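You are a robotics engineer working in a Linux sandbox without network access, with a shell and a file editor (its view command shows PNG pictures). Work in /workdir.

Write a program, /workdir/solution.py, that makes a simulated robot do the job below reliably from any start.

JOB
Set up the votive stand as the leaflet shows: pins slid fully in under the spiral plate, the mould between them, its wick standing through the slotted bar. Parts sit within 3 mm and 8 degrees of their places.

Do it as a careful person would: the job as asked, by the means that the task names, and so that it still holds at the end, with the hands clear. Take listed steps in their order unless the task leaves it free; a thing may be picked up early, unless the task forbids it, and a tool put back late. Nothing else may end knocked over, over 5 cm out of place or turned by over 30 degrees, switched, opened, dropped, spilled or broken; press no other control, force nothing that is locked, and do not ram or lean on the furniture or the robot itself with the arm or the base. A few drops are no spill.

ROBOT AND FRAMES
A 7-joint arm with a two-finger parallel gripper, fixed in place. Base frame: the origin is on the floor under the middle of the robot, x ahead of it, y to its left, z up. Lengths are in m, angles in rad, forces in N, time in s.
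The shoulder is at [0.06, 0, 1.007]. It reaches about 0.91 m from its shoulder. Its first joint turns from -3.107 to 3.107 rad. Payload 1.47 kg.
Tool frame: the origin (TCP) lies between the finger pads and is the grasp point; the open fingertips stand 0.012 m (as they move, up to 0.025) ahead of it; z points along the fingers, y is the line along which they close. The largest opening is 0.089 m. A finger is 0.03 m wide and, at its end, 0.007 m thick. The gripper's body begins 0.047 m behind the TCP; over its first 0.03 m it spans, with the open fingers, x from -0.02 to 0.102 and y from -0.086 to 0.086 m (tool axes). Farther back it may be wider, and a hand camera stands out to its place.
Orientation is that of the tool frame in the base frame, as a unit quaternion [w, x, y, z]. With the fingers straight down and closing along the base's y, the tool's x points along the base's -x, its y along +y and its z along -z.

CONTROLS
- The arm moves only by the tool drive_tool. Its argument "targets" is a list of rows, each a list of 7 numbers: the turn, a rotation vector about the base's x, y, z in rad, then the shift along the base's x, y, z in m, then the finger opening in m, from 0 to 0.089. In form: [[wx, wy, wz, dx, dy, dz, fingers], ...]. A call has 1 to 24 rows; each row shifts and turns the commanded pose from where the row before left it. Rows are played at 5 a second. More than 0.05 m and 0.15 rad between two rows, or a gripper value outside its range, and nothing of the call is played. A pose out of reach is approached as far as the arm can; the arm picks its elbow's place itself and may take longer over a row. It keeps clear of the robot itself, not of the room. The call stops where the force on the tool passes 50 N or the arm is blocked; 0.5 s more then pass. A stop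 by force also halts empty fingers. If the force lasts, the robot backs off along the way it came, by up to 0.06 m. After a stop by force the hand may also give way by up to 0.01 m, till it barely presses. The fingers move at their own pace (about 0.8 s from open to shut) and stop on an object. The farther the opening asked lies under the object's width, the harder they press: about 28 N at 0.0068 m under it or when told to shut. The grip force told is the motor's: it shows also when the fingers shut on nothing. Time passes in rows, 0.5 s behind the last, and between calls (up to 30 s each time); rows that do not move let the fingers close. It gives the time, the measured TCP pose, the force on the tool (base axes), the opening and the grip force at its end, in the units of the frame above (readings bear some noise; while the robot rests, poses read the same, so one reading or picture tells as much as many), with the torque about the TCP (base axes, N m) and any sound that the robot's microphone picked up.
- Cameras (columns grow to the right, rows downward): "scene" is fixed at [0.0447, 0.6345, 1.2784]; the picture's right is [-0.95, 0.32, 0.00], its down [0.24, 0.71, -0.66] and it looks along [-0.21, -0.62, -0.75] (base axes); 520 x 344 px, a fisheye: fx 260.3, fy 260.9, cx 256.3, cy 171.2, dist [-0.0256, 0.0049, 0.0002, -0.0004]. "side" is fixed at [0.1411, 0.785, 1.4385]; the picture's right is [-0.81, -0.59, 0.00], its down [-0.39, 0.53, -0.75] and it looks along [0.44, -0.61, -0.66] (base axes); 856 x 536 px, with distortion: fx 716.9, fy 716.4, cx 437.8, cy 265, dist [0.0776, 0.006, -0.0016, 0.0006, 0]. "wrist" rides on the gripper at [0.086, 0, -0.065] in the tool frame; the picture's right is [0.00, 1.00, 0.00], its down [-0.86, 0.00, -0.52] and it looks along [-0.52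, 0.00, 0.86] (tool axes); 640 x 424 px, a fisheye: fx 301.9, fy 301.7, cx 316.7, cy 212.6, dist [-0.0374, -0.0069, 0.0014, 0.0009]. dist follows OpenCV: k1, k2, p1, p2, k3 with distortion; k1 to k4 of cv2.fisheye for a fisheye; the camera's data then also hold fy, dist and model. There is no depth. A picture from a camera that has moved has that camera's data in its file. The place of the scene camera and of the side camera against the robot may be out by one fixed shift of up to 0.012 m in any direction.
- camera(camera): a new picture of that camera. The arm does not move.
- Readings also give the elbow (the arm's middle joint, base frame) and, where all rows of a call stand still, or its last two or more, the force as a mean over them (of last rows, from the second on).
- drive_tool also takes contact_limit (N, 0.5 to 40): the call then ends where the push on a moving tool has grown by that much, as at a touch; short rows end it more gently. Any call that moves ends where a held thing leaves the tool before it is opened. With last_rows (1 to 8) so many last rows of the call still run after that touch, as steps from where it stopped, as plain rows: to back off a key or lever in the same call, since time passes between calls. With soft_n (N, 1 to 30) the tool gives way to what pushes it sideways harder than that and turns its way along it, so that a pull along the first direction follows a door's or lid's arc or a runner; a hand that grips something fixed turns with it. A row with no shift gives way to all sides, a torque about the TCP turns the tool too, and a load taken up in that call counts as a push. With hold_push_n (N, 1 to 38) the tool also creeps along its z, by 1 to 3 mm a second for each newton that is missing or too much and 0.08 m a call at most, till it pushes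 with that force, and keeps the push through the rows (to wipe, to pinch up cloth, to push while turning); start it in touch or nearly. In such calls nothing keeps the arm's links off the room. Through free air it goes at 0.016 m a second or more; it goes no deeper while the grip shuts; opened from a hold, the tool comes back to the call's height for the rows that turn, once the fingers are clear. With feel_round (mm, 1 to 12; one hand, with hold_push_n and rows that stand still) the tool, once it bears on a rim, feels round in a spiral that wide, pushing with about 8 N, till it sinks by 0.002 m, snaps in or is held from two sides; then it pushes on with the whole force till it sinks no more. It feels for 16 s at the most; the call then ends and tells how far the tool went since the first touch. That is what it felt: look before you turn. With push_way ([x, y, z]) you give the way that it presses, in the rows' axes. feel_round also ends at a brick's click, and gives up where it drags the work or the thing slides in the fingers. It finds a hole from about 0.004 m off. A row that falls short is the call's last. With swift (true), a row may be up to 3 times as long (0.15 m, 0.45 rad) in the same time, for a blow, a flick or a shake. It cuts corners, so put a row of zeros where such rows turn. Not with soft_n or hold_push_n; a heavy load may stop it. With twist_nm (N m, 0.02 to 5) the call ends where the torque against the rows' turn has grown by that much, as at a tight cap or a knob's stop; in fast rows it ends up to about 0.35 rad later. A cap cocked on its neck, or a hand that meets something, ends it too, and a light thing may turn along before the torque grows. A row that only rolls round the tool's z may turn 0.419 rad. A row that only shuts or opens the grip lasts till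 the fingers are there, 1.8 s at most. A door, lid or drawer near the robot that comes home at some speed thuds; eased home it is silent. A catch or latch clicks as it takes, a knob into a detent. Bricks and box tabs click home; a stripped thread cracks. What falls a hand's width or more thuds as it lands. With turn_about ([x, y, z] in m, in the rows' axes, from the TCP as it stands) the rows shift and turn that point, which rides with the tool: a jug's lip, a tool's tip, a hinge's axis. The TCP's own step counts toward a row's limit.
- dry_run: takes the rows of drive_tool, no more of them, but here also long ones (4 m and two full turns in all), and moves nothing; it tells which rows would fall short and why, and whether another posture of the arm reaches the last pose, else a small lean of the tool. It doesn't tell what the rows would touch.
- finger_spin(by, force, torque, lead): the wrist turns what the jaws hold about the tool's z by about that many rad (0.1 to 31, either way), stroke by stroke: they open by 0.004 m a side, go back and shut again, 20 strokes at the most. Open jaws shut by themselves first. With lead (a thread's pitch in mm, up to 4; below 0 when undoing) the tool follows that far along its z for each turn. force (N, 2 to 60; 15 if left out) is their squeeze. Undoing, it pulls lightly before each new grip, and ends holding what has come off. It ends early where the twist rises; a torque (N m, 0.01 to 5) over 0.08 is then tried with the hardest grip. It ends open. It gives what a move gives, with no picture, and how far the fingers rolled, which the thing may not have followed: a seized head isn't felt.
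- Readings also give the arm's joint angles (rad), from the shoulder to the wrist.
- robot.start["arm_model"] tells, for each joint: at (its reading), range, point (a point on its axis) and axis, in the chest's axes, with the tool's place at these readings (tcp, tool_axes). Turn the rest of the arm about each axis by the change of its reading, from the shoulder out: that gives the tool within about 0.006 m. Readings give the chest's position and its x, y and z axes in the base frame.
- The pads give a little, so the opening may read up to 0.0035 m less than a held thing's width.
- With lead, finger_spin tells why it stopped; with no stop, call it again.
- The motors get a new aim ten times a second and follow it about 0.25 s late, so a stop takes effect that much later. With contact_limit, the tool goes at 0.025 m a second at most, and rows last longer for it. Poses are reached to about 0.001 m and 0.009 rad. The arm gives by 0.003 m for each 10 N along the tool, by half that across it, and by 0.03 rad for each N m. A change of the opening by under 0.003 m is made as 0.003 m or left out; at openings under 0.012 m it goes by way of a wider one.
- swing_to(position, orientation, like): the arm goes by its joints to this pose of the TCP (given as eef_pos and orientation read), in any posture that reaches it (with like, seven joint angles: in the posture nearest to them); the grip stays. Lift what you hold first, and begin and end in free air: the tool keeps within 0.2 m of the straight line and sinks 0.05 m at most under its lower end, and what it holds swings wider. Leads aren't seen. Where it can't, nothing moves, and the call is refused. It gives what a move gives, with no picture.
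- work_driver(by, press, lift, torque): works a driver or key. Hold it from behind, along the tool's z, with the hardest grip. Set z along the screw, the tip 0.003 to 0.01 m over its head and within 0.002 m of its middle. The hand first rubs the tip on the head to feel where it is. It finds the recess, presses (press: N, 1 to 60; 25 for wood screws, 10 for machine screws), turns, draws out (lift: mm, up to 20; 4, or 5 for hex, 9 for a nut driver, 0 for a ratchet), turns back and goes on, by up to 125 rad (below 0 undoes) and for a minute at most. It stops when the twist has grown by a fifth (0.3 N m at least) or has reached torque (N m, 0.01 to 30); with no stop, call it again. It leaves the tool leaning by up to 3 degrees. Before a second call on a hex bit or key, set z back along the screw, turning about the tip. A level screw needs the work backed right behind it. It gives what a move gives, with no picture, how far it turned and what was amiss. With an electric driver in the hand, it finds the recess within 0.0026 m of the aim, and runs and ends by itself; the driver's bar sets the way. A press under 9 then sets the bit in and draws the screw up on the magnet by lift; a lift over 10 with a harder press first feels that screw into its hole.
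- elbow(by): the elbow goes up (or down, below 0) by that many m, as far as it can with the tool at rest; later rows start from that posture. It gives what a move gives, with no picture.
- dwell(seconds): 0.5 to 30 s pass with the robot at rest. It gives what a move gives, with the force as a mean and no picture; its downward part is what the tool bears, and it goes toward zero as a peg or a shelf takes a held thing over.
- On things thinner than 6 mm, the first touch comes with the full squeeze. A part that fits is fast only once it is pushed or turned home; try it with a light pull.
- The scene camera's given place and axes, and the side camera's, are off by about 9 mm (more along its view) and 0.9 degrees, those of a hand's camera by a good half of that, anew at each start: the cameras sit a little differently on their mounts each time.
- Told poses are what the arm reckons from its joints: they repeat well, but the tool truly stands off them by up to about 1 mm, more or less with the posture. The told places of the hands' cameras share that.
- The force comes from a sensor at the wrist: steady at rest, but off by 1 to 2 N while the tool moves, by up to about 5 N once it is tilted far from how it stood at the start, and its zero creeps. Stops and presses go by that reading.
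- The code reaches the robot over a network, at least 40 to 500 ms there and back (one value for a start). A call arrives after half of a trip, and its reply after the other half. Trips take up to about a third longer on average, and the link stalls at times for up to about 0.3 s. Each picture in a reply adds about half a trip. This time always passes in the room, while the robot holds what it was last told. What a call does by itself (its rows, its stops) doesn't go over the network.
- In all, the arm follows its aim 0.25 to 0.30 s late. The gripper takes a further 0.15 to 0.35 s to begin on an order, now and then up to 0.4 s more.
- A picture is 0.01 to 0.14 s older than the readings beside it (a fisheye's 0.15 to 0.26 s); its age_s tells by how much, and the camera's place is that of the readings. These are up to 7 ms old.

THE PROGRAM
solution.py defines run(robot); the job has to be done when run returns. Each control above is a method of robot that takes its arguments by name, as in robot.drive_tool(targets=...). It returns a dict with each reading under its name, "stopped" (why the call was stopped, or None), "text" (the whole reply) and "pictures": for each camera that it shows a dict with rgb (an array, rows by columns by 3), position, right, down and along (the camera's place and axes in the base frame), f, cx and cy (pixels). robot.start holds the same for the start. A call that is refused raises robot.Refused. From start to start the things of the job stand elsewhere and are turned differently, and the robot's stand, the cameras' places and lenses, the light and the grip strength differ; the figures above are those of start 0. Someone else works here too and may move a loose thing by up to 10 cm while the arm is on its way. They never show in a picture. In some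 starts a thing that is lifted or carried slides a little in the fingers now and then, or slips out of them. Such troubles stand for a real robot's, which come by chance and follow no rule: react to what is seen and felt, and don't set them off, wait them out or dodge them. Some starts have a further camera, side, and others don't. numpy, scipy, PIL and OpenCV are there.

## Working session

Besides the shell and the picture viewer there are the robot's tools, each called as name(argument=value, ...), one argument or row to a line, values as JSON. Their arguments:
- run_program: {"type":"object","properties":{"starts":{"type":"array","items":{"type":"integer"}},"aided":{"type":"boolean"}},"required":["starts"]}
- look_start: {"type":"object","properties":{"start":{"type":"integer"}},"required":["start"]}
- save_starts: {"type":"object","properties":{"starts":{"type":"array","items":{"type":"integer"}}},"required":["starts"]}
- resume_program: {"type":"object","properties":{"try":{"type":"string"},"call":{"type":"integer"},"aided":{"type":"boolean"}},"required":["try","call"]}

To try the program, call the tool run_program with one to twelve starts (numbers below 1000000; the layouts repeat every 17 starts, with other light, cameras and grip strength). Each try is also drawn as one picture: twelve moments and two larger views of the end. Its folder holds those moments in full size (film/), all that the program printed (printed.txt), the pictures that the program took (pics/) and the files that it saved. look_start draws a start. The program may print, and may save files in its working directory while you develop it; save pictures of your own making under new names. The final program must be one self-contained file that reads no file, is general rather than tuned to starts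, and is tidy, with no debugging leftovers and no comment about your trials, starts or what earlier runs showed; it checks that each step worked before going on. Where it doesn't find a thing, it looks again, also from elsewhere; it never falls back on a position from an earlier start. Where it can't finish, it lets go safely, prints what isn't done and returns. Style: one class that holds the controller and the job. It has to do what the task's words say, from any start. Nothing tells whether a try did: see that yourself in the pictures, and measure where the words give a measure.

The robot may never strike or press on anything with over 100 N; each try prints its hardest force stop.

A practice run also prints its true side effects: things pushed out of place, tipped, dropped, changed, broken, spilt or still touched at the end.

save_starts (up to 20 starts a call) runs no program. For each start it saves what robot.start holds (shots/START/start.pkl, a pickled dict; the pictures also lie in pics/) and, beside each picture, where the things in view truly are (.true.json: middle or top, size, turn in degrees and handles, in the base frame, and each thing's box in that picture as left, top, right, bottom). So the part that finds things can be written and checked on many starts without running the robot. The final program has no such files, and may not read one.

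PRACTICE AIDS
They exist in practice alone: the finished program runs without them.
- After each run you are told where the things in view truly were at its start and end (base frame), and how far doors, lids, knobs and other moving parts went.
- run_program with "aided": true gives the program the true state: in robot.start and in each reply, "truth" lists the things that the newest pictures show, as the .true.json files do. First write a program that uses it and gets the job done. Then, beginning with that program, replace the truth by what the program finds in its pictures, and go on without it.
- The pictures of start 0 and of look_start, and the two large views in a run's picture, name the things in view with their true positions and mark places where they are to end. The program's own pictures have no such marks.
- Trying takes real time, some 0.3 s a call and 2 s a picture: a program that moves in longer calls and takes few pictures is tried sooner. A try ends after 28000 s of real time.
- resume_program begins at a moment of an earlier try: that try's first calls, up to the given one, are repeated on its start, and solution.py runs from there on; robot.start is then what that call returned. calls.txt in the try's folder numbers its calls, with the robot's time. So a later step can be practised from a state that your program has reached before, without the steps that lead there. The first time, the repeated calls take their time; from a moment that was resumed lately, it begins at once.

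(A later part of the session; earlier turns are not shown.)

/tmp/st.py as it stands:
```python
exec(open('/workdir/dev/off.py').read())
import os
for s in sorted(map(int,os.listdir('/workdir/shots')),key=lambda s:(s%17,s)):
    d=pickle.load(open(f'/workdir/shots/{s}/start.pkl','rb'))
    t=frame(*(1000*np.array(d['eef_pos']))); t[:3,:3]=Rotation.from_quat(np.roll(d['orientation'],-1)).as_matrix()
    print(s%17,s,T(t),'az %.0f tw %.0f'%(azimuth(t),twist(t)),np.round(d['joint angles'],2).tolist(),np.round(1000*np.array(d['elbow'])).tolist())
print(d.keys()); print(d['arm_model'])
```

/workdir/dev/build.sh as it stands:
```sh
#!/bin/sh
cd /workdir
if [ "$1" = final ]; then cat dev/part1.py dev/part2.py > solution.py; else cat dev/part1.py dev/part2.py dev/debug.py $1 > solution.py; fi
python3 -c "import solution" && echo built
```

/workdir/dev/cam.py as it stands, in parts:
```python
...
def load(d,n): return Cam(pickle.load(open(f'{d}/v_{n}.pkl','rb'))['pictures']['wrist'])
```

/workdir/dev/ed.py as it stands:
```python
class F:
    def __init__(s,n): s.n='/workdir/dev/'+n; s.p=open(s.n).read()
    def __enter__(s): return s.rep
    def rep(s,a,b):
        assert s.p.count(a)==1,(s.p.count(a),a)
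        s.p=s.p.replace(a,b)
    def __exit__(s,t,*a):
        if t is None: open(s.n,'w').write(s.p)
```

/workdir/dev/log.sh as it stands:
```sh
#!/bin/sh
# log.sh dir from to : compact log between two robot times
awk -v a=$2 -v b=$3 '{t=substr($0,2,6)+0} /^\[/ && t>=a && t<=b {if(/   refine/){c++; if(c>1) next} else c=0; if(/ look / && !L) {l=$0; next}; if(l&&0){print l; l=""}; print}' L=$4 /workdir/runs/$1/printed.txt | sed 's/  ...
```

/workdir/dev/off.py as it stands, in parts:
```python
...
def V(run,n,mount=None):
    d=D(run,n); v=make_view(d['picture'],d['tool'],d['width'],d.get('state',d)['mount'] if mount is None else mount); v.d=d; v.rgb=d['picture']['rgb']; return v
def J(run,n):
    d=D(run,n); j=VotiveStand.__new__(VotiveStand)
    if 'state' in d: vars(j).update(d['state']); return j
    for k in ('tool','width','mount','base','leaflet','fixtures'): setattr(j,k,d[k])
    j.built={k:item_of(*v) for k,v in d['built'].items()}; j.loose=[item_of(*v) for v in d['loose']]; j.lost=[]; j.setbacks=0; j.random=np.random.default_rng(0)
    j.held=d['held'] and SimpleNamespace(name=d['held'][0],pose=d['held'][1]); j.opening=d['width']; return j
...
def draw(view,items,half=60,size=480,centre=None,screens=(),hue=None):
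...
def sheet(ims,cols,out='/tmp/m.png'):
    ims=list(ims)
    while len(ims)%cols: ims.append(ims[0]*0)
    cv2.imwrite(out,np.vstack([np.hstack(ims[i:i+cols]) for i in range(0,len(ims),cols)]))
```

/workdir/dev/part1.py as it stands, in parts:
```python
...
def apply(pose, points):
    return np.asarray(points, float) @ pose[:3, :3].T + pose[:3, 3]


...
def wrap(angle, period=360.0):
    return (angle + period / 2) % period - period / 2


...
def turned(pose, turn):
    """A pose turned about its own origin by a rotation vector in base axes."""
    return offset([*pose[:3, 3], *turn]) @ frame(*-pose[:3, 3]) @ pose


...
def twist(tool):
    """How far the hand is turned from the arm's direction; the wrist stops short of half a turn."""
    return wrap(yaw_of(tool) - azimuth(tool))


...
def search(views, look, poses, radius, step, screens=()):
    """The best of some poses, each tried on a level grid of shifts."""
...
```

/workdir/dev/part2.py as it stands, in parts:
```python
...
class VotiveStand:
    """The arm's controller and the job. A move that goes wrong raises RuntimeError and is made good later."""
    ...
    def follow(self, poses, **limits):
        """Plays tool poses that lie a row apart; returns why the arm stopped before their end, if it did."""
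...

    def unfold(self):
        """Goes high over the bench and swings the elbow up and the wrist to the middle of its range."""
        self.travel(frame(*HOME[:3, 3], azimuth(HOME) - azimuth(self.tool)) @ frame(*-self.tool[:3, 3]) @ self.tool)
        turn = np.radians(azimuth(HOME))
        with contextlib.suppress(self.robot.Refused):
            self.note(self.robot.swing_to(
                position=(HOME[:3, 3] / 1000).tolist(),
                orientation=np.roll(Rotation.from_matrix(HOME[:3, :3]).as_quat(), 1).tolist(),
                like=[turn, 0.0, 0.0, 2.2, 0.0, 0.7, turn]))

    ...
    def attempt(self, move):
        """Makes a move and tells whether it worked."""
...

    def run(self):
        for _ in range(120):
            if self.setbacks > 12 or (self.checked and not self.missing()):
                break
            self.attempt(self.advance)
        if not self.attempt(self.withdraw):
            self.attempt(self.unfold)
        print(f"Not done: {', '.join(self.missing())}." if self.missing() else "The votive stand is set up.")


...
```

run_program(
  starts=[39],
  aided=true,
)

```text
start 39: the program ran to its end; ended at 7 s after 8 calls; force stops 0; side effects: none; picture: runs/027_start39/film.png
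truly, at the start (base frame, m): sliding pin middle [0.444, 0.337, 0.736], turned -125.0 degrees; sliding pin middle [0.531, 0.413, 0.736], turned -52.0 degrees; sliding pin middle [0.73, 0.337, 0.736], turned -49.0 degrees; sliding pin middle [0.622, 0.435, 0.736], turned -113.0 degrees; spiral plate middle [0.488, 0.109, 0.733], turned -139.0 degrees; votive mould middle [0.739, 0.446, 0.745], turned 91.0 degrees; short wooden wick middle [0.722, 0.175, 0.763], turned -90.0 degrees; slotted bar middle [0.722, 0.065, 0.735], turned -90.0 degrees
truly, at the end (base frame, m): sliding pin middle [0.444, 0.337, 0.736], turned -125.0 degrees; sliding pin middle [0.531, 0.413, 0.736], turned -52.0 degrees; sliding pin middle [0.73, 0.337, 0.736], turned -49.0 degrees; sliding pin middle [0.622, 0.435, 0.736], turned -113.0 degrees; spiral plate middle [0.488, 0.109, 0.733], turned -139.0 degrees; votive mould middle [0.739, 0.446, 0.745], turned 91.0 degrees; short wooden wick middle [0.722, 0.175, 0.763], turned -90.0 degrees; slotted bar middle [0.722, 0.065, 0.735], turned -90.0 degrees
(489.5,-6.6,1005.6 h180.0 p0.0 r0.0) (528.6,230.0,973.9 h-153.0 p0.0 r0.0) -179.11962192331333 -179.11962192331336
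[[0, 0, 0, 0, 0, 0], [0, 0, 0, 0, 0, -32], [0, 0, 4, 6, 34, 0], [0, 0, 7, 0, 1, 0], [0, 0, 7, 0, 1, 0], [0, 0, 7, 0, 1, 0], [0, 0, 7, 0, 1, 0], [0, 0, 7, 0, 1, 0], [0, 0, 7, 0, 1, 0], [0, 0, 7, 0, 1, 0], [0, 0, 7, 0, 1, 0], [0, 0, 7, 0, 1, 0], [0, 0, 7, 0, 1, 0], [0, 0, 7, 0, 1, 0], [0, 0, 7, 0, 1, 0], [0, 0, 7, 0, 1, 0], [0, 0, 7, 0, 1, 0], [0, 0, 7, 0, 1, 0], [0, 0, 7, 0, 1, 0], [0, 0, 7, 0, 1, 0], [0, 0, 7, 0, 1, 0], [0, 0, 7, 0, 1, 0], [0, 0, 7, 0, 1, 0], [0, 0, 7, 0, 1, 0]]
(489.4,-6.8,1005.6 h180.0 p-0.0 r-0.1) [1.49, -0.66, -1.2, 2.06, -0.62, 1.4, -2.64] [95.0, -169.0, 1249.0] 
(489.5,-5.6,973.9 h-179.9 p0.0 r-0.1) [1.5, -0.67, -1.26, 2.13, -0.65, 1.32, -2.63] [98.0, -172.0, 1247.0] 
(495.1,26.1,974.2 h-176.3 p0.0 r-0.1) [1.59, -0.64, -1.28, 2.1, -0.63, 1.3, -2.64] [114.0, -161.0, 1251.0] 
(495.5,28.2,974.1 h-169.0 p-0.0 r0.0) [1.61, -0.66, -1.28, 2.1, -0.66, 1.32, -2.75] [117.0, -167.0, 1247.0] 
(494.8,28.5,974.2 h-162.3 p-0.0 r0.0) [1.62, -0.69, -1.28, 2.1, -0.68, 1.34, -2.84] [119.0, -172.0, 1243.0] 
(495.9,29.3,973.6 h-155.2 p0.0 r-0.1) [1.64, -0.72, -1.28, 2.1, -0.7, 1.35, -2.95] [123.0, -177.0, 1238.0] 
(495.4,29.6,973.6 h-148.1 p-0.1 r-0.1) [1.69, -0.82, -1.27, 2.09, -0.78, 1.42, -3.01] [133.0, -196.0, 1219.0] 
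(495.6,30.4,974.0 h-141.1 p-0.0 r-0.3) [1.75, -0.95, -1.25, 2.07, -0.89, 1.52, -3.06] [149.0, -216.0, 1191.0]
```

```bash
cd /workdir; cat > /tmp/el.py <<'E'
exec(open('/workdir/dev/off.py').read())
import re,sys
d=pickle.load(open('/workdir/shots/0/start.pkl','rb')); m=d['arm_model']
def elbow(j):
    p=np.array(d['elbow'])-[0,0,1.0068]
    for k in (2,1,0):
        p=Rotation.from_rotvec(np.array(m['axis'][k])*(j[k]-m['at'][k])).apply(p-m['point'][k])+m['point'][k]
    return 1000*p+[0,0,1007]
if __name__=='__main__':
  print(elbow([1.75, -0.95, -1.25]))
  for r in sorted(sum((glob.glob(f'/workdir/runs/{a}_*') for a in sys.argv[1:]),[])):
    t=open(r+'/printed.txt').read(); b=re.search(r'base \(([\d.]+),([\d.]+)',t)
    if not b: continue
    L=[(elbow(eval(x[2]))[1]-(float(b[2])-600),x) for x in re.findall(r'look (\d+) (\(.*?\)) w \S+ J (\[.*?\])',t)]
    g,x=min(L)
    print(r[-12:],b[2],'gap %.0f'%g,x)
E
python3 /tmp/el.py 019 020 021 022 023 024 025 | sort -k4 -n | head -16; grep -n "def route" -A10 dev/part1.py
```

```text
/024_start28 300.2 gap 122 ('49', '(471.9,24.6,777.2 h85.4 p0.1 r-0.1)', '[-1.3, 0.7, 1.3, 2.4, -1.0, 0.8, -0.7]')
/024_start25 300.6 gap 130 ('48', '(451.0,73.0,801.7 h83.7 p-0.1 r-0.1)', '[-1.3, 0.7, 1.5, 2.4, -0.9, 0.9, -0.6]')
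s/021_start5 300.2 gap 138 ('72', '(579.3,72.5,777.9 h140.5 p-0.3 r0.2)', '[-0.9, 0.9, 1.1, 2.0, -1.0, 1.0, -1.7]')
s/023_start0 300.3 gap 149 ('121', '(538.9,156.9,860.9 h156.5 p-0.1 r-0.1)', '[-0.9, 0.9, 1.4, 2.0, -1.0, 1.2, -1.8]')
s/021_start7 299.2 gap 153 ('52', '(485.9,65.9,761.6 h91.0 p0.0 r0.0)', '[-1.0, 0.7, 1.1, 2.3, -0.9, 0.8, -0.8]')
/022_start11 299.7 gap 177 ('42', '(586.8,328.0,776.1 h89.9 p39.8 r0.2)', '[-0.6, 1.4, 1.2, 1.8, -1.0, 0.6, -0.8]')
s/019_start1 300.2 gap 181 ('31', '(539.5,157.4,841.1 h157.0 p-0.1 r0.2)', '[-0.8, 0.8, 1.4, 2.0, -0.9, 1.1, -1.8]')
/024_start17 300.4 gap 185 ('85', '(672.2,64.3,794.8 h90.4 p0.0 r-0.3)', '[-0.6, 1.0, 0.9, 1.5, -0.8, 1.1, -1.0]')
s/019_start2 250.7 gap 192 ('62', '(449.4,222.3,840.6 h174.6 p-0.2 r-0.1)', '[-0.8, 1.2, 1.7, 2.2, -1.3, 1.4, -1.7]')
/025_start34 300.5 gap 206 ('44', '(586.4,328.8,779.9 h89.4 p39.7 r0.1)', '[-0.5, 1.2, 1.1, 1.9, -0.6, 0.5, -1.0]')
/025_start40 200.3 gap 206 ('48', '(490.7,35.6,802.7 h156.3 p0.0 r0.2)', '[-1.3, 0.8, 1.4, 2.3, -1.0, 1.0, -1.9]')
s/019_start0 300.3 gap 206 ('75', '(585.7,329.1,773.8 h90.8 p40.0 r-0.3)', '[-0.5, 1.2, 1.1, 1.8, -0.6, 0.5, -1.0]')
s/021_start8 300.0 gap 209 ('83', '(671.5,65.5,770.8 h90.1 p-0.2 r0.1)', '[-0.5, 0.9, 0.7, 1.5, -0.7, 1.0, -1.1]')
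/024_start23 200.5 gap 210 ('52', '(490.5,35.1,761.4 h155.8 p-0.2 r0.7)', '[-1.2, 0.8, 1.2, 2.3, -1.1, 0.9, -1.9]')
/025_start32 300.7 gap 212 ('72', '(501.6,84.6,777.5 h91.8 p0.1 r0.1)', '[-0.8, 0.5, 1.0, 2.3, -0.6, 0.7, -1.0]')
/024_start24 299.3 gap 214 ('79', '(671.4,64.5,793.8 h90.2 p-0.2 r-0.1)', '[-0.5, 0.9, 0.8, 1.5, -0.7, 1.1, -1.0]')
142:def route(start, goal, pace):
143-    """Tool poses along a straight move, on which the wrist turns within its range."""
144-    headings = [azimuth(pose) + twist(pose) for pose in (start, goal)]
145-    first, last = (inv(frame(*pose[:3, 3], heading)) @ pose for pose, heading in zip((start, goal), headings))
146-    lean, shift, swing = turn_between(first, last), goal[:3, 3] - start[:3, 3], headings[1] - headings[0]
147-    count = int(np.ceil(max(norm(shift) / pace, np.hypot(norm(lean), swing) / min(7.0, 2 + pace / 5), 1) - 1e-6))
148-    return [frame(*(start[:3, 3] + t * shift), headings[0] + t * swing) @ offset([0, 0, 0, *(t * lean)]) @ first
149-            for t in np.arange(1, count + 1) / count]
150-
151-
152-def lattice(*ticks):
```

save_starts(
  starts=[1025,1042,1059,1076,1093,1110,1020,1037,1054,1071,1021,1038,1055,1018,1035,1052,1031,1048,1065,1082],
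)

```text
shots/1025: start.pkl, pics/000_scene.true.json, pics/000_wrist.true.json, pics/000_side.true.json
shots/1042: start.pkl, pics/000_scene.true.json, pics/000_wrist.true.json, pics/000_side.true.json
shots/1059: start.pkl, pics/000_scene.true.json, pics/000_wrist.true.json, pics/000_side.true.json
shots/1076: start.pkl, pics/000_scene.true.json, pics/000_wrist.true.json, pics/000_side.true.json
shots/1093: start.pkl, pics/000_scene.true.json, pics/000_wrist.true.json, pics/000_side.true.json
shots/1110: start.pkl, pics/000_scene.true.json, pics/000_wrist.true.json, pics/000_side.true.json
shots/1020: start.pkl, pics/000_scene.true.json, pics/000_wrist.true.json, pics/000_side.true.json
shots/1037: start.pkl, pics/000_scene.true.json, pics/000_wrist.true.json, pics/000_side.true.json
shots/1054: start.pkl, pics/000_scene.true.json, pics/000_wrist.true.json, pics/000_side.true.json
shots/1071: start.pkl, pics/000_scene.true.json, pics/000_wrist.true.json, pics/000_side.true.json
shots/1021: start.pkl, pics/000_scene.true.json, pics/000_wrist.true.json, pics/000_side.true.json
shots/1038: start.pkl, pics/000_scene.true.json, pics/000_wrist.true.json, pics/000_side.true.json
shots/1055: start.pkl, pics/000_scene.true.json, pics/000_wrist.true.json, pics/000_side.true.json
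shots/1018: start.pkl, pics/000_scene.true.json, pics/000_wrist.true.json, pics/000_side.true.json
shots/1035: start.pkl, pics/000_scene.true.json, pics/000_wrist.true.json, pics/000_side.true.json
shots/1052: start.pkl, pics/000_scene.true.json, pics/000_wrist.true.json, pics/000_side.true.json
shots/1031: start.pkl, pics/000_scene.true.json, pics/000_wrist.true.json, pics/000_side.true.json
shots/1048: start.pkl, pics/000_scene.true.json, pics/000_wrist.true.json, pics/000_side.true.json
shots/1065: start.pkl, pics/000_scene.true.json, pics/000_wrist.true.json, pics/000_side.true.json
shots/1082: start.pkl, pics/000_scene.true.json, pics/000_wrist.true.json, pics/000_side.true.json
```

```bash
cd /workdir; python3 /tmp/st.py | awk '$2>1017' | cut -c1-150
```

```text
0 1020 (446.2,-124.0,1018.7 h-179.9 p-0.0 r0.0) az -18 tw -162 [-1.8, -0.81, 1.1, 2.09, 0.7, 1.51, 2.22] [150.0, 180.0, 1227.0]
0 1037 (176.8,335.8,973.3 h180.0 p0.0 r0.0) az 71 tw 109 [1.25, -0.39, -0.01, 2.41, -0.0, 1.13, -1.9] [41.0, -60.0, 1298.0]
0 1054 (444.9,-128.5,1059.4 h-179.9 p-0.0 r0.0) az -18 tw -161 [-1.79, -0.74, 1.05, 1.99, 0.62, 1.58, 2.26] [143.0, 164.0, 1241.0]
0 1071 (420.5,296.7,959.7 h180.0 p0.0 r0.0) az 39 tw 141 [0.66, 0.0, 0.03, 2.06, 0.0, 1.08, -2.45] [101.0, 33.0, 1300.0]
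1 1021 (452.0,-100.8,970.8 h-179.9 p-0.0 r0.0) az -14 tw -165 [-1.77, -0.89, 1.18, 2.19, 0.8, 1.44, 2.22] [150.0, 200.0, 1208.0]
1 1038 (454.4,88.0,994.5 h180.0 p0.0 r0.0) az 13 tw 167 [1.63, -0.72, -1.12, 2.16, -0.65, 1.39, -2.37] [118.0, -174.0, 1242.0]
1 1055 (447.9,-116.9,1039.5 h-179.9 p-0.0 r0.1) az -17 tw -163 [-1.76, -0.76, 1.07, 2.05, 0.65, 1.53, 2.28] [139.0, 172.0, 1237.0]
5 1025 (420.5,248.0,1042.3 h180.0 p-0.1 r0.0) az 35 tw 145 [0.63, -0.14, -0.03, 1.98, -0.0, 1.3, -2.54] [69.0, 5.0, 1304.0]
5 1042 (459.8,-55.5,989.0 h-179.9 p-0.0 r0.0) az -8 tw -172 [-1.67, -0.9, 1.14, 2.16, 0.8, 1.5, 2.33] [129.0, 211.0, 1206.0]
5 1059 (346.3,136.4,1036.5 h179.9 p0.0 r0.0) az 25 tw 154 [1.16, -0.67, -0.53, 2.34, -0.33, 1.41, -2.36] [26.0, -146.0, 1264.0]
5 1076 (371.5,142.4,992.7 h180.0 p0.0 r0.0) az 25 tw 155 [1.26, -0.61, -0.69, 2.38, -0.39, 1.27, -2.36] [51.0, -137.0, 1271.0]
5 1093 (462.9,13.1,1013.3 h-179.9 p-0.0 r0.0) az 2 tw 178 [1.51, 1.09, -2.06, 2.08, 0.9, 1.71, 2.4] [120.0, 244.0, 1166.0]
5 1110 (464.8,43.1,1008.7 h-179.8 p-0.1 r-0.1) az 6 tw 174 [1.53, -0.72, -1.1, 2.12, -0.64, 1.43, -2.49] [99.0, -177.0, 1243.0]
11 1031 (395.8,341.6,1065.0 h180.0 p0.0 r0.0) az 45 tw 135 [0.77, -0.0, 0.02, 1.76, 0.0, 1.38, -2.35] [96.0, 37.0, 1300.0]
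11 1048 (485.7,221.6,978.4 h-179.9 p-0.0 r0.0) az 27 tw 153 [0.31, 0.03, 0.17, 1.98, -0.0, 1.14, -2.66] [114.0, 27.0, 1298.0]
11 1065 (454.1,280.6,1029.4 h180.0 p0.0 r0.0) az 35 tw 145 [0.57, 0.02, 0.05, 1.84, -0.0, 1.28, -2.52] [107.0, 33.0, 1299.0]
11 1082 (299.9,302.0,1061.3 h180.0 p0.1 r0.0) az 52 tw 128 [0.9, -0.32, 0.0, 2.09, 0.0, 1.37, -2.24] [34.0, -32.0, 1302.0]
15 1018 (247.0,425.1,984.8 h180.0 p0.0 r0.0) az 66 tw 114 [1.13, -0.03, 0.02, 2.02, 0.0, 1.15, -1.99] [78.0, 41.0, 1301.0]
15 1035 (456.2,78.6,995.9 h180.0 p0.0 r0.0) az 11 tw 169 [1.62, -0.74, -1.12, 2.16, -0.66, 1.4, -2.38] [115.0, -178.0, 1239.0]
15 1052 (459.9,-12.3,1028.2 h-180.0 p-0.1 r-0.1) az -2 tw -178 [1.1, -0.5, -0.93, 2.12, -0.4, 1.35, -2.82] [46.0, -118.0, 1280.0]
{'at': [-1.68791, -0.91508, 1.14843, 2.1691, 0.81071, 1.49557, 2.30925], 'range': [[-3.05433, 3.05433], [-2.02458, 2.05949], [-3.05433, 3.05433], [-0.
```

```bash
cd /workdir; cat > /tmp/e.py <<'E'
import sys; sys.path.insert(0,'/workdir/dev')
from ed import F
with F('part1.py') as rep:
    rep('''    count = int(np.ceil(max(norm(shift) / pace''','''    if abs(twist(goal) - twist(start)) > 340:       # both poses lie at the same end of that range
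        swing = wrap(swing)
    count = int(np.ceil(max(norm(shift) / pace''')
with F('part2.py') as rep:
    rep('''    def unfold(self):
''','''    def unwind(self):
        """Rolls the hand back if it is about half a turn round; only the last joint tells which way is back."""
        if abs(twist(self.tool)) > 150:
            self.follow([turned(self.tool, [0, 0, np.sign(self.joints[6]) * angle]) for angle in range(7, 50, 7)])

    def unfold(self):
''')
    rep('''    def run(self):
        for _ in range(120):''','''    def run(self):
        self.attempt(self.unwind)
        for _ in range(120):''')
E
python3 /tmp/e.py
cat > /tmp/x.py <<'E'

def run(robot):
    job = VotiveStand(robot)
    class R:
        Refused = robot.Refused
        def __getattr__(s, name):
            def call(**k):
                try: o = getattr(robot, name)(**k)
                except robot.Refused as e: print('REFUSED', name, str(e)[:80]); raise
                print(name[:5], np.round(o['joint angles'], 1).tolist(), round(1000 * o['elbow'][1]), (o['stopped'] or '')[:40]); return o
            return call
    job.robot = R()
    job.unwind(); print('twist %.0f' % twist(job.tool)); job.unfold()
E
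dev/build.sh /tmp/x.py
```

```text
built
```

run_program(
  starts=[39,1093,1052,1011,1110,1020,1001,1059],
  aided=true,
)

```text
start 39: the program ran to its end; ended at 8 s after 3 calls; force stops 0; side effects: none; picture: runs/029_start39/film.png
truly, at the start (base frame, m): sliding pin middle [0.444, 0.337, 0.736], turned -125.0 degrees; sliding pin middle [0.531, 0.413, 0.736], turned -52.0 degrees; sliding pin middle [0.73, 0.337, 0.736], turned -49.0 degrees; sliding pin middle [0.622, 0.435, 0.736], turned -113.0 degrees; spiral plate middle [0.488, 0.109, 0.733], turned -139.0 degrees; votive mould middle [0.739, 0.446, 0.745], turned 91.0 degrees; short wooden wick middle [0.722, 0.175, 0.763], turned -90.0 degrees; slotted bar middle [0.722, 0.065, 0.735], turned -90.0 degrees
truly, at the end (base frame, m): sliding pin middle [0.444, 0.337, 0.736], turned -125.0 degrees; sliding pin middle [0.531, 0.413, 0.736], turned -52.0 degrees; sliding pin middle [0.73, 0.337, 0.736], turned -49.0 degrees; sliding pin middle [0.622, 0.435, 0.736], turned -113.0 degrees; spiral plate middle [0.488, 0.109, 0.733], turned -139.0 degrees; votive mould middle [0.739, 0.446, 0.745], turned 91.0 degrees; short wooden wick middle [0.722, 0.175, 0.763], turned -90.0 degrees; slotted bar middle [0.722, 0.065, 0.735], turned -90.0 degrees; votive stand leaflet middle [0.884, 0.379, 0.848], turned -92.0 degrees
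drive [1.3, -0.5, -1.1, 2.1, -0.4, 1.3, -1.9] -120 
twist 132
drive [2.5, -0.4, -1.9, 1.8, -0.5, 1.2, -2.0] -43 
swing [0.5, -0.0, 0.0, 2.2, -0.3, 0.7, 0.7] 22

start 1093: the program ran to its end; ended at 8 s after 3 calls; force stops 0; side effects: none; picture: runs/029_start1093/film.png
truly, at the start (base frame, m): sliding pin middle [0.444, 0.337, 0.736], turned -125.0 degrees; sliding pin middle [0.531, 0.413, 0.736], turned -52.0 degrees; sliding pin middle [0.73, 0.337, 0.736], turned -49.0 degrees; sliding pin middle [0.622, 0.435, 0.736], turned -113.0 degrees; spiral plate middle [0.488, 0.109, 0.733], turned -139.0 degrees; votive mould middle [0.739, 0.446, 0.745], turned 91.0 degrees; short wooden wick middle [0.722, 0.175, 0.763], turned -90.0 degrees; slotted bar middle [0.722, 0.065, 0.735], turned -90.0 degrees
truly, at the end (base frame, m): sliding pin middle [0.444, 0.337, 0.736], turned -125.0 degrees; sliding pin middle [0.531, 0.413, 0.736], turned -52.0 degrees; sliding pin middle [0.73, 0.337, 0.736], turned -49.0 degrees; sliding pin middle [0.622, 0.435, 0.736], turned -113.0 degrees; spiral plate middle [0.488, 0.109, 0.733], turned -139.0 degrees; votive mould middle [0.739, 0.446, 0.745], turned 91.0 degrees; short wooden wick middle [0.722, 0.175, 0.763], turned -90.0 degrees; slotted bar middle [0.722, 0.065, 0.735], turned -90.0 degrees; votive stand leaflet middle [0.884, 0.379, 0.848], turned -92.0 degrees
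drive [1.6, 0.9, -2.0, 2.1, 0.8, 1.6, 1.6] 220 
twist -133
drive [1.6, 0.9, -1.7, 1.7, 0.9, 1.5, 1.7] 234 
swing [0.7, -0.0, -0.1, 2.2, -0.3, 0.7, 0.7] 21

start 1052: the program ran to its end; ended at 10 s after 3 calls; force stops 0; side effects: none; picture: runs/029_start1052/film.png
truly, at the start (base frame, m): sliding pin middle [0.536, 0.394, 0.736], turned -66.0 degrees; sliding pin middle [0.503, 0.424, 0.736], turned -79.0 degrees; sliding pin middle [0.507, 0.343, 0.736], turned -57.0 degrees; sliding pin middle [0.619, 0.411, 0.736], turned 70.0 degrees; spiral plate middle [0.502, 0.14, 0.733], turned -73.0 degrees; votive mould middle [0.712, 0.475, 0.745], turned 116.0 degrees; short wooden wick middle [0.722, 0.175, 0.763], turned -90.0 degrees; slotted bar middle [0.722, 0.065, 0.735], turned -90.0 degrees
truly, at the end (base frame, m): sliding pin middle [0.536, 0.394, 0.736], turned -66.0 degrees; sliding pin middle [0.503, 0.424, 0.736], turned -79.0 degrees; sliding pin middle [0.507, 0.343, 0.736], turned -57.0 degrees; sliding pin middle [0.619, 0.411, 0.736], turned 70.0 degrees; spiral plate middle [0.502, 0.14, 0.733], turned -73.0 degrees; votive mould middle [0.712, 0.475, 0.745], turned 116.0 degrees; short wooden wick middle [0.722, 0.175, 0.763], turned -90.0 degrees; slotted bar middle [0.722, 0.065, 0.735], turned -90.0 degrees; votive stand leaflet middle [0.904, 0.361, 0.848], turned -84.0 degrees
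drive [0.9, -0.4, -0.8, 2.1, -0.3, 1.3, -2.1] -85 
twist 133
drive [1.2, 0.2, -0.8, 1.8, 0.2, 1.2, -2.4] 80 
swing [0.6, -0.0, -0.1, 2.2, -0.3, 0.7, 0.7] 20

start 1011: the program ran to its end; ended at 10 s after 3 calls; force stops 0; side effects: none; picture: runs/029_start1011/film.png
truly, at the start (base frame, m): sliding pin middle [0.436, 0.345, 0.736], turned -67.0 degrees; sliding pin middle [0.412, 0.457, 0.736], turned -106.0 degrees; sliding pin middle [0.552, 0.436, 0.736], turned -111.0 degrees; sliding pin middle [0.698, 0.505, 0.736], turned -116.0 degrees; spiral plate middle [0.459, 0.128, 0.733], turned -81.0 degrees; votive mould middle [0.654, 0.444, 0.745], turned 116.0 degrees; short wooden wick middle [0.672, 0.175, 0.763], turned -90.0 degrees; slotted bar middle [0.672, 0.065, 0.735], turned -90.0 degrees
truly, at the end (base frame, m): sliding pin middle [0.436, 0.345, 0.736], turned -67.0 degrees; sliding pin middle [0.412, 0.457, 0.736], turned -106.0 degrees; sliding pin middle [0.552, 0.436, 0.736], turned -111.0 degrees; sliding pin middle [0.698, 0.505, 0.736], turned -116.0 degrees; spiral plate middle [0.459, 0.128, 0.733], turned -81.0 degrees; votive mould middle [0.654, 0.444, 0.745], turned 116.0 degrees; short wooden wick middle [0.672, 0.175, 0.763], turned -90.0 degrees; slotted bar middle [0.672, 0.065, 0.735], turned -90.0 degrees; votive stand leaflet middle [0.835, 0.388, 0.848], turned -86.0 degrees
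drive [1.2, -0.6, -0.9, 2.1, -0.5, 1.5, -1.8] -143 
twist 127
drive [2.5, -0.4, -1.9, 1.8, -0.4, 1.2, -1.9] -34 
swing [0.5, -0.0, 0.0, 2.2, -0.3, 0.7, 0.7] 22

start 1110: the program ran to its end; ended at 8 s after 3 calls; force stops 0; side effects: none; picture: runs/029_start1110/film.png
truly, at the start (base frame, m): sliding pin middle [0.444, 0.337, 0.736], turned -125.0 degrees; sliding pin middle [0.531, 0.413, 0.736], turned -52.0 degrees; sliding pin middle [0.73, 0.337, 0.736], turned -49.0 degrees; sliding pin middle [0.622, 0.435, 0.736], turned -113.0 degrees; spiral plate middle [0.488, 0.109, 0.733], turned -139.0 degrees; votive mould middle [0.739, 0.446, 0.745], turned 91.0 degrees; short wooden wick middle [0.722, 0.175, 0.763], turned -90.0 degrees; slotted bar middle [0.722, 0.065, 0.735], turned -90.0 degrees
truly, at the end (base frame, m): sliding pin middle [0.444, 0.337, 0.736], turned -125.0 degrees; sliding pin middle [0.531, 0.413, 0.736], turned -52.0 degrees; sliding pin middle [0.73, 0.337, 0.736], turned -49.0 degrees; sliding pin middle [0.622, 0.435, 0.736], turned -113.0 degrees; spiral plate middle [0.488, 0.109, 0.733], turned -139.0 degrees; votive mould middle [0.739, 0.446, 0.745], turned 91.0 degrees; short wooden wick middle [0.722, 0.175, 0.763], turned -90.0 degrees; slotted bar middle [0.722, 0.065, 0.735], turned -90.0 degrees; votive stand leaflet middle [0.884, 0.379, 0.848], turned -92.0 degrees
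drive [1.4, -0.5, -1.0, 2.1, -0.5, 1.3, -1.8] -134 
twist 125
drive [2.5, -0.4, -1.9, 1.8, -0.4, 1.2, -1.9] -39 
swing [0.4, -0.0, 0.1, 2.2, -0.3, 0.7, 0.7] 22

start 1020: the program ran to its end; ended at 9 s after 3 calls; force stops 0; side effects: none; picture: runs/029_start1020/film.png
truly, at the start (base frame, m): sliding pin middle [0.518, 0.394, 0.736], turned -93.0 degrees; sliding pin middle [0.538, 0.477, 0.736], turned -67.0 degrees; sliding pin middle [0.456, 0.396, 0.736], turned -72.0 degrees; sliding pin middle [0.653, 0.503, 0.736], turned -82.0 degrees; spiral plate middle [0.454, 0.151, 0.733], turned -120.0 degrees; votive mould middle [0.666, 0.411, 0.745], turned 107.0 degrees; short wooden wick middle [0.672, 0.175, 0.763], turned -90.0 degrees; slotted bar middle [0.672, 0.065, 0.735], turned -90.0 degrees
truly, at the end (base frame, m): sliding pin middle [0.518, 0.394, 0.736], turned -93.0 degrees; sliding pin middle [0.538, 0.477, 0.736], turned -67.0 degrees; sliding pin middle [0.456, 0.396, 0.736], turned -72.0 degrees; sliding pin middle [0.653, 0.503, 0.736], turned -82.0 degrees; spiral plate middle [0.454, 0.151, 0.733], turned -120.0 degrees; votive mould middle [0.666, 0.411, 0.745], turned 107.0 degrees; short wooden wick middle [0.672, 0.175, 0.763], turned -90.0 degrees; slotted bar middle [0.672, 0.065, 0.735], turned -90.0 degrees; votive stand leaflet middle [0.817, 0.288, 0.848], turned -88.0 degrees
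drive [-1.6, -0.6, 1.1, 2.1, 0.5, 1.4, 1.5] 145 
twist -113
drive [-1.5, -0.7, 1.6, 1.8, 0.7, 1.4, 1.5] 191 
swing [0.2, -0.0, 0.3, 2.2, -0.2, 0.7, 0.7] 24

start 1001: the program ran to its end; ended at 9 s after 3 calls; force stops 0; side effects: none; picture: runs/029_start1001/film.png
truly, at the start (base frame, m): sliding pin middle [0.535, 0.394, 0.736], turned -66.0 degrees; sliding pin middle [0.503, 0.424, 0.736], turned -79.0 degrees; sliding pin middle [0.507, 0.343, 0.736], turned -57.0 degrees; sliding pin middle [0.619, 0.411, 0.736], turned 70.0 degrees; spiral plate middle [0.502, 0.14, 0.733], turned -73.0 degrees; votive mould middle [0.712, 0.475, 0.745], turned 116.0 degrees; short wooden wick middle [0.722, 0.175, 0.763], turned -90.0 degrees; slotted bar middle [0.722, 0.065, 0.735], turned -90.0 degrees
truly, at the end (base frame, m): sliding pin middle [0.535, 0.394, 0.736], turned -66.0 degrees; sliding pin middle [0.503, 0.424, 0.736], turned -79.0 degrees; sliding pin middle [0.507, 0.343, 0.736], turned -57.0 degrees; sliding pin middle [0.619, 0.411, 0.736], turned 70.0 degrees; spiral plate middle [0.502, 0.14, 0.733], turned -73.0 degrees; votive mould middle [0.712, 0.475, 0.745], turned 116.0 degrees; short wooden wick middle [0.722, 0.175, 0.763], turned -90.0 degrees; slotted bar middle [0.722, 0.065, 0.735], turned -90.0 degrees; votive stand leaflet middle [0.904, 0.361, 0.848], turned -84.0 degrees
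drive [1.6, 0.9, -2.0, 2.1, 0.8, 1.5, 1.6] 220 
twist -128
drive [1.6, 1.0, -1.7, 1.7, 0.9, 1.6, 1.6] 238 
swing [0.7, -0.0, -0.2, 2.2, -0.3, 0.7, 0.7] 21

start 1059: the program ran to its end; ended at 8 s after 3 calls; force stops 0; side effects: none; picture: runs/029_start1059/film.png
truly, at the start (base frame, m): sliding pin middle [0.444, 0.337, 0.736], turned -125.0 degrees; sliding pin middle [0.531, 0.413, 0.736], turned -52.0 degrees; sliding pin middle [0.73, 0.337, 0.736], turned -49.0 degrees; sliding pin middle [0.622, 0.434, 0.736], turned -113.0 degrees; spiral plate middle [0.488, 0.109, 0.733], turned -139.0 degrees; votive mould middle [0.739, 0.446, 0.745], turned 91.0 degrees; short wooden wick middle [0.722, 0.175, 0.763], turned -90.0 degrees; slotted bar middle [0.722, 0.065, 0.735], turned -90.0 degrees
truly, at the end (base frame, m): sliding pin middle [0.444, 0.337, 0.736], turned -125.0 degrees; sliding pin middle [0.531, 0.413, 0.736], turned -52.0 degrees; sliding pin middle [0.73, 0.337, 0.736], turned -49.0 degrees; sliding pin middle [0.622, 0.434, 0.736], turned -113.0 degrees; spiral plate middle [0.488, 0.109, 0.733], turned -139.0 degrees; votive mould middle [0.739, 0.446, 0.745], turned 91.0 degrees; short wooden wick middle [0.722, 0.175, 0.763], turned -90.0 degrees; slotted bar middle [0.722, 0.065, 0.735], turned -90.0 degrees; votive stand leaflet middle [0.885, 0.379, 0.848], turned -92.0 degrees
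drive [0.9, -0.6, -0.4, 2.3, -0.2, 1.4, -1.6] -114 
twist 105
drive [0.9, 0.2, -0.5, 1.8, 0.1, 1.2, -1.9] 65 
swing [0.6, -0.0, -0.1, 2.2, -0.3, 0.7, 0.7] 21
```

```bash
cd /workdir; grep -h "calibrate" runs/025_*/printed.txt runs/024_*/printed.txt | cut -c13-; echo; dev/log.sh 025_start32 45 135 1 175 | head -70
```

```text
calibrate mount [ 1.35  0.99 -8.36] [-0.32 -0.1   0.16] base (586.6,149.9,719.0 y-90.3 l0.0) 
calibrate mount [2.03 1.75 5.02] [ 0.12 -0.03  0.56] base (636.8,199.9,718.9 y-90.1 l0.0) (cpu 1.8)
calibrate mount [-2.81  1.57 -4.89] [ 0.06  0.36 -0.47] base (586.6,150.2,719.4 y-90.1 l0.0) (cpu 1.6)
calibrate mount [4.84 1.28 4.19] [-0.24  0.15  0.2 ] base (635.5,300.7,718.1 y-90.2 l0.0) (cpu 1.9)
calibrate mount [ 0.28 -4.98  2.41] [-0.01  0.04 -0.06] base (586.3,150.7,719.0 y-90.1 l0.0) (cpu 1.8)
calibrate mount [-0.75  0.42 -0.66] [-0.65 -0.01  0.12] base (586.9,300.5,718.8 y-90.0 l0.0) (cpu 1.7)
calibrate mount [ 3.13 -6.24  7.98] [0.01 0.51 0.26] base (587.2,299.8,718.4 y-90.1 l0.0) 
calibrate mount [-1.48  2.54 -6.25] [-0.57  1.24  0.05] base (586.8,251.5,719.2 y-89.8 l0.0) 
calibrate mount [-2.39  4.27  3.71] [0.08 0.3  0.32] base (586.5,250.6,719.2 y-89.9 l0.0) 
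calibrate mount [1.82 2.66 2.59] [-0.1   0.23  0.12] base (636.9,200.1,719.3 y-90.1 l0.0) (cpu 1.6)
calibrate mount [-2.84 -1.16  3.97] [-0.31  0.7   0.16] base (637.5,299.7,718.1 y-90.1 l0.0) 
calibrate mount [-4.86 -2.87 -2.08] [-0.27  0.12  0.54] base (586.7,200.3,719.4 y-89.9 l0.0) (cpu 1.7)
calibrate mount [-0.53  3.   -8.13] [ 0.29  0.31 -0.06] base (586.5,300.4,718.9 y-90.1 l0.0) (cpu 2.0)
calibrate mount [ 4.38 -4.93 -4.46] [-0.19 -0.54  0.1 ] base (586.7,300.5,719.2 y-90.1 l0.0) (cpu 2.1)
calibrate mount [ 2.95 -2.34 11.62] [ 0.34 -0.13 -0.07] base (587.3,250.0,719.7 y-90.0 l0.0) (cpu 2.1)
calibrate mount [ 0.66  2.78 -0.2 ] [-0.2  -0.01  0.24] base (587.3,248.8,719.5 y-90.2 l0.0) (cpu 1.8)
calibrate mount [-0.05  1.28  4.87] [-0.04  0.19 -0.01] base (636.8,199.9,719.1 y-90.0 l0.0) (cpu 1.8)
calibrate mount [4.35 2.01 1.09] [-0.37  0.08 -0.1 ] base (636.6,300.0,718.6 y-90.0 l0.0) (cpu 1.8)
calibrate mount [3.12 1.15 0.36] [ 0.07  0.38 -0.32] base (587.2,200.5,719.0 y-90.1 l0.0) (cpu 2.0)
calibrate mount [ 5.2  -1.39 -1.12] [-0.33  0.34  0.17] base (587.3,299.3,718.5 y-90.2 l0.0) (cpu 1.8)
calibrate mount [1.3  2.56 3.14] [-0.75 -0.19  0.05] base (587.4,300.6,719.2 y-90.0 l0.0) (cpu 1.6)
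calibrate mount [ 0.33 -2.8   1.24] [-0.22  0.02  0.24] base (637.4,200.3,718.8 y-90.0 l0.0) (cpu 2.0)
calibrate mount [ 0.75  1.64 -2.23] [-0.17  0.08 -0.32] base (637.2,251.0,719.1 y-89.9 l0.0) (cpu 2.0)
calibrate mount [ 0.57  5.69 -1.45] [ 0.47 -0.14  0.36] base (586.5,300.2,718.5 y-90.0 l0.0) (cpu 1.7)

[ 48.7|26] look 8 (648.6,272.6,859.2 h-72.2 p-0.2 r-0.1) w 21.6 J [0.1, 0.8, 0.5, 1.3, -0.4, 1.1, 1.9]
[ 53.1|29] look 9 (625.6,344.7,856.8 h-72.1 p30.8 r0.2) w 21.6 J [0.6, 1.1, 0.2, 0.8, -0.7, 1.6, 2.1]
[ 53.1|29] refine base [2] (638.1,306.8,721.6 y-90.0 l0.0) -> (637.4,306.5,723.5 y-90.0 l0.2) support 1.00
[ 53.1|29] calibrate mount [4.84 1.28 4.19] [-0.24 0.15 0.2 ] base (635.5,300.7,718.1 y-90.2 l0.0) (cpu 1.9)
[ 59.9|32] look 10 (544.9,231.3,971.8 h0.3 p20.3 r-0.1) w 21.6 J [-0.1, 0.0, 0.6, 2.1, -0.3, 0.7, 0.7]
[ 64.5|35] look 11 (543.5,450.1,972.2 h-0.4 p20.0 r0.1) w 21.6 J [0.3, 0.6, 0.7, 1.4, -0.7, 1.1, 1.2]
[ 64.5|35] survey bar(719.4,64.7,730.1 y90.0 l0.0) wick(719.0,175.7,722.1 y94.9 l0.0) mould(710.5,474.4,718.1 y63.4 l0.0) plate(496.8,148.7,718.1 y-72.9 l0.0) pin(617.5,410.9,
[ 64.5|35] plan_fitting first pin place (635.3,262.2,759.9 h89.8 p0.0 r0.0) 
[ 64.5|35] TAKE pin (617.5,410.9,718.1 y164.3 l0.0) tool (615.6,404.2,756.9 h74.3 p0.0 r0.0)
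[ 67.8|36] set_fingers 22.0 -> 21.6 force 0.1 F [-0.7, -0.5, -1.1] 
[ 73.9|39] look 12 (615.5,403.6,807.0 h74.6 p-0.1 r-0.4) w 21.6 J [0.2, 1.1, 0.8, 1.0, -0.8, 1.3, -0.4]
[ 73.9|39] refine pin [12] (618.5,410.9,718.1 y164.3 l0.0) -> (618.1,411.1,718.1 y159.7 l0.0) support 1.00
[ 76.9|42] look 13 (615.7,404.9,783.0 h69.6 p0.3 r-0.1) w 21.6 J [0.2, 1.1, 0.8, 1.0, -0.8, 1.2, -0.3]
[ 76.9|42] refine pin [13] (618.1,411.1,718.1 y159.7 l0.0) -> (618.1,411.0,718.1 y160.2 l0.0) support 1.00
[ 78.5|43] settle miss [-0.26 -0.29 -0.45] turn [-0.92 -0.09 -0.14] 
[ 81.0|44] drive {'contact_limit': 4} -> (615.9,404.9,756.6 h70.0 p-0.8 r0.4) miss [ 0.5 0.4 -0.3] F [0.3, -0.1, 0.1] w 21.6 
[ 82.7|45] set_fingers 0.0 -> 8.0 force 27.9 F [0.3, 0.1, 0.3] 
[ 85.2|48] look 14 (616.0,405.0,765.7 h70.0 p-0.8 r0.4) w 8.0 J [0.2, 1.2, 0.8, 1.0, -0.8, 1.2, -0.3]
[ 85.2|48] refine pin [14] (618.5,411.1,727.0 y160.2 l0.4) -> (618.6,410.6,727.0 y159.0 l0.6) support 0.89
[ 91.3|51] look 15 (634.6,258.6,778.0 h90.9 p-0.3 r-0.0) w 8.0 J [-0.2, 1.0, 0.9, 1.4, -0.8, 1.1, -0.7]
[ 91.3|51] refine pin [15] (634.5,265.1,739.4 y179.8 l0.1) -> (634.7,265.0,738.9 y178.1 l0.1) support 0.63
[ 94.0|53] drive {'contact_limit': 4} -> (636.3,259.4,769.8 h92.4 p-0.5 r-0.0) miss [ 0.2 -0.3 0. ] F [0.1, 0.0, 0.2] w 8.0 
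[ 97.3|56] settle miss [ 0.17 -0.36 -0.05] turn [-0.49 0.59 0.01] 
[ 99.4|57] drive {'contact_limit': 2.5} -> (637.5,259.2,766.1 h92.6 p-0.8 r-0.7) miss [ 0.1 0.1 13.8] stopped in row 6: F [-0.2, 0.0, 0.2] w 8.0 
[ 101.7|60] look 16 (637.4,259.3,770.3 h92.6 p-0.8 r-0.7) w 8.0 J [-0.2, 1.0, 0.9, 1.4, -0.8, 1.1, -0.8]
[ 101.7|60] refine pin [16] (636.7,265.4,731.1 y179.8 l0.8) -> (636.8,265.4,731.1 y-179.2 l0.8) support 0.69
[ 103.3|61] settle miss [ 0.09 -0.02 -0.06] turn [ 0.38 0.23 -0.02] 
[ 105.3|62] drive {'contact_limit': 2.5} -> (637.6,258.9,766.4 h91.6 p0.1 r-0.2) miss [ 0. 0.1 14.2] stopped in row 6: F [-0.2, 0.1, 0.2] w 8.0 
[ 107.6|65] look 17 (637.8,258.7,770.7 h91.6 p0.1 r-0.2) w 8.0 J [-0.2, 1.0, 0.9, 1.4, -0.8, 1.1, -0.8]
[ 107.6|65] refine pin [17] (637.4,265.4,731.6 y179.8 l0.5) -> (637.4,265.5,731.4 y-179.8 l0.5) support 0.61
[ 111.3|68] settle miss [ 0.15 0.13 -0.05] turn [0.11 0.1 0.37] 
[ 113.8|69] drive {'contact_limit': 2.5} -> (636.8,259.3,765.6 h91.6 p-0.2 r-0.1) miss [ 0.3 0.2 13.2] stopped in row 8: F [0.1, 0.0, 0.1] w 8.0 
[ 116.2|72] look 18 (636.7,259.3,770.9 h91.6 p-0.3 r-0.0) w 8.0 J [-0.2, 1.0, 0.9, 1.4, -0.8, 1.1, -0.7]
[ 116.2|72] refine pin [18] (636.5,265.8,731.5 y-179.8 l0.0) -> (636.7,265.9,731.6 y-179.9 l0.1) support 0.68
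[ 118.9|74] settle miss [ 0. -0.02 -0.48] turn [ 0.33 -0.45 -0.22] 
[ 120.7|75] drive {'contact_limit': 2.5} -> (637.3,258.9,766.8 h91.1 p-0.1 r0.4) miss [-0.2 0.1 14.4] stopped in row 5: F [-0.4, -0.1, 0.3] w 8.0 
[ 123.1|78] look 19 (637.4,258.9,770.5 h91.1 p-0.1 r0.4) w 8.0 J [-0.2, 1.0, 0.8, 1.4, -0.8, 1.1, -0.7]
[ 123.1|78] refine pin [19] (637.5,265.6,731.2 y179.6 l0.5) -> (637.7,265.5,731.6 y178.0 l0.5) support 0.64
[ 128.9|83] settle miss [-0.27 0.07 0.37] turn [-0.04 0.01 0.65] 
[ 131.3|84] drive {'contact_limit': 2.5} -> (636.5,258.7,765.7 h93.5 p-0.2 r-0.0) miss [ 1. -0.4 13.7] stopped in row 8: F [0.2, 0.1, -0.2] w 8.0 
[ 133.7|87] look 20 (635.9,258.9,769.8 h93.5 p-0.2 r-0.0) w 8.0 J [-0.2, 1.0, 0.8, 1.4, -0.8, 1.1, -0.8]
[ 133.7|87] refine pin [20] (635.5,265.5,730.9 y-179.6 l0.0) -> (635.7,265.6,730.4 y179.9 l0.2) support 0.55
[ 133.7|87] feel_in False over 9.27 
[ 133.7|87] !! the pin does not go into its place
```

```bash
cd /workdir; grep -n "refine base \[15\]\|refine pin \[15\]" runs/025_start32/printed.txt | cut -c1-170; dev/log.sh 025_start32 133 260 "" 175 | grep -v survey | head -40;  cat > /tmp/a.py <<'E'
exec(open('/workdir/dev/off.py').read())
ims=[]
for n in (14,15,16,20):
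    v=V((25,32),n); j=J((25,32),n); p=j.tool@j.held.pose
    ims.append(draw(v,[('pin',p),('base',j.base)],half=70,size=450))
sheet(ims,4)
E
python3 /tmp/a.py
```

```text
37:[  91.3|51]    refine pin [15] (634.5,265.1,739.4 y179.8 l0.1) -> (634.7,265.0,738.9 y178.1 l0.1) support 0.63
38:[  91.3|51]    refine pin [15] (634.5,265.1,736.4 y179.8 l0.1) -> (634.6,264.8,738.6 y178.0 l0.3) support 0.60
39:[  91.3|51]    refine pin [15] (634.5,265.1,733.4 y179.8 l0.1) -> (634.6,264.8,738.1 y171.6 l0.2) support 0.41
40:[  91.3|51]    refine pin [15] (634.5,265.1,730.4 y179.8 l0.1) -> (634.9,265.1,733.0 y167.4 l0.4) support 0.27
41:[  91.3|51]    refine pin [15] (634.5,265.1,727.4 y179.8 l0.1) -> (635.1,265.0,730.6 y166.3 l0.3) support 0.28
42:[  91.3|51]    refine pin [15] (634.5,265.1,724.4 y179.8 l0.1) -> (636.2,265.5,721.6 y177.0 l1.0) support 0.27
43:[  91.3|51]    refine base [15] (635.5,300.7,718.1 y-90.2 l0.0) -> (636.8,301.0,718.1 y-90.2 l0.0) support 0.98
[ 133.7|87] refine pin [20] (635.5,265.5,730.9 y-179.6 l0.0) -> (635.7,265.6,730.4 y179.9 l0.2) support 0.55
[ 133.7|87] feel_in False over 9.27 
[ 133.7|87] !! the pin does not go into its place
[ 141.3|89] drive {'contact_limit': 3} -> (488.6,265.3,757.3 h122.6 p-0.2 r-0.1) miss [-0.1 0.1 9.7] stopped in row 9: F [-0.4, 0.1, 0.5] w 8.0 
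[ 143.0|90] set_fingers 22.0 -> 21.6 force 0.1 F [0.0, 0.1, -0.2] 
[ 144.8|91] set_down (485.1,271.0,717.9 y-150.9 l0.1) joints [-0.438, 0.723, 1.082, 2.044, -0.84, 0.908, -1.019] 
[ 146.1|92] set_fingers 22.0 -> 21.6 force 0.0 F [0.2, 0.0, -0.2] 
[ 172.7|107] HUNT pin [21, 22, 23, 24, 25] [415.0, 201.0, 718.0] [555.0, 341.0, 778.0] -> (484.1,271.3,720.2 y30.8 l3.4) trust 0.79 None cpu 3
[ 187.0|113] plan_fitting first pin place (635.3,262.2,759.9 h89.8 p0.0 r0.0) 
[ 187.0|113] TAKE pin (505.5,344.3,718.1 y126.8 l0.0) tool (509.7,338.7,756.9 h126.8 p0.0 r0.0)
[ 191.6|114] set_fingers 22.0 -> 21.6 force 0.2 F [-0.9, -0.6, -0.8] 
[ 199.8|118] refine pin [28] (507.5,343.3,718.1 y126.8 l0.0) -> (507.2,343.6,718.1 y122.6 l0.0) support 1.00
[ 202.8|121] refine pin [29] (507.2,343.6,718.1 y122.6 l0.0) -> (507.1,343.5,718.1 y121.9 l0.0) support 1.00
[ 204.4|122] settle miss [-0.03 -0.32 -0.26] turn [-0.26 0.01 -0.09] 
[ 206.8|123] drive {'contact_limit': 4} -> (510.9,337.3,757.3 h121.8 p-0.2 r-0.1) miss [ 0.1 -0.1 0.4] F [0.2, -0.2, 0.1] w 21.6 
[ 208.7|124] set_fingers 0.0 -> 8.0 force 28.2 F [0.3, -0.2, 0.1] 
[ 211.2|127] refine pin [30] (506.7,343.8,728.2 y121.9 l0.1) -> (506.8,343.8,728.2 y121.0 l0.4) support 1.00
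[ 218.2|130] refine pin [31] (635.9,264.9,738.8 y90.1 l0.1) -> (636.0,264.9,738.4 y88.8 l0.1) support 0.81
[ 221.0|132] drive {'contact_limit': 4} -> (636.4,258.9,770.0 h91.9 p-0.1 r-0.1) miss [-0.2 -0.2 0.4] F [0.3, -0.2, -0.1] w 8.0 
[ 223.1|134] settle miss [ 0.09 -0.64 0.25] turn [-0.76 0.35 -0.83] 
[ 226.6|135] drive {'contact_limit': 2.5} -> (636.7,258.9,759.1 h91.1 p-0.4 r-0.6) miss [-0.2 0.9 7.5] stopped in row 13 F [0.3, 0.0, 0.5] w 8.0 
[ 226.6|135] feel_in True over -0.53 
[ 229.3|136] drive {'contact_limit': 3} -> (636.7,261.5,759.2 h91.1 p-0.5 r-0.5) miss [-0. -8.4 0.1] stopped in row 10 F [0.1, -1.0, 0.1] w 8.0 
[ 230.8|137] drive {'contact_limit': 3} -> (636.7,261.5,759.2 h91.1 p-0.5 r-0.5) miss [-0. -7. 0.] stopped in row 4: F [0.1, -1.0, 0.0] w 8.0 
[ 232.7|138] set_fingers 22.0 -> 21.6 force 0.1 F [0.3, -0.3, 0.0] 
[ 234.5|139] fit first pin 
[ 253.2|148] refine pin [32, 33, 34] (635.4,269.2,721.1 y-90.2 l0.0) -> (635.5,268.6,721.2 y-90.4 l0.0) support 0.85
[ 253.2|148] inspect first pin:0.41 
```

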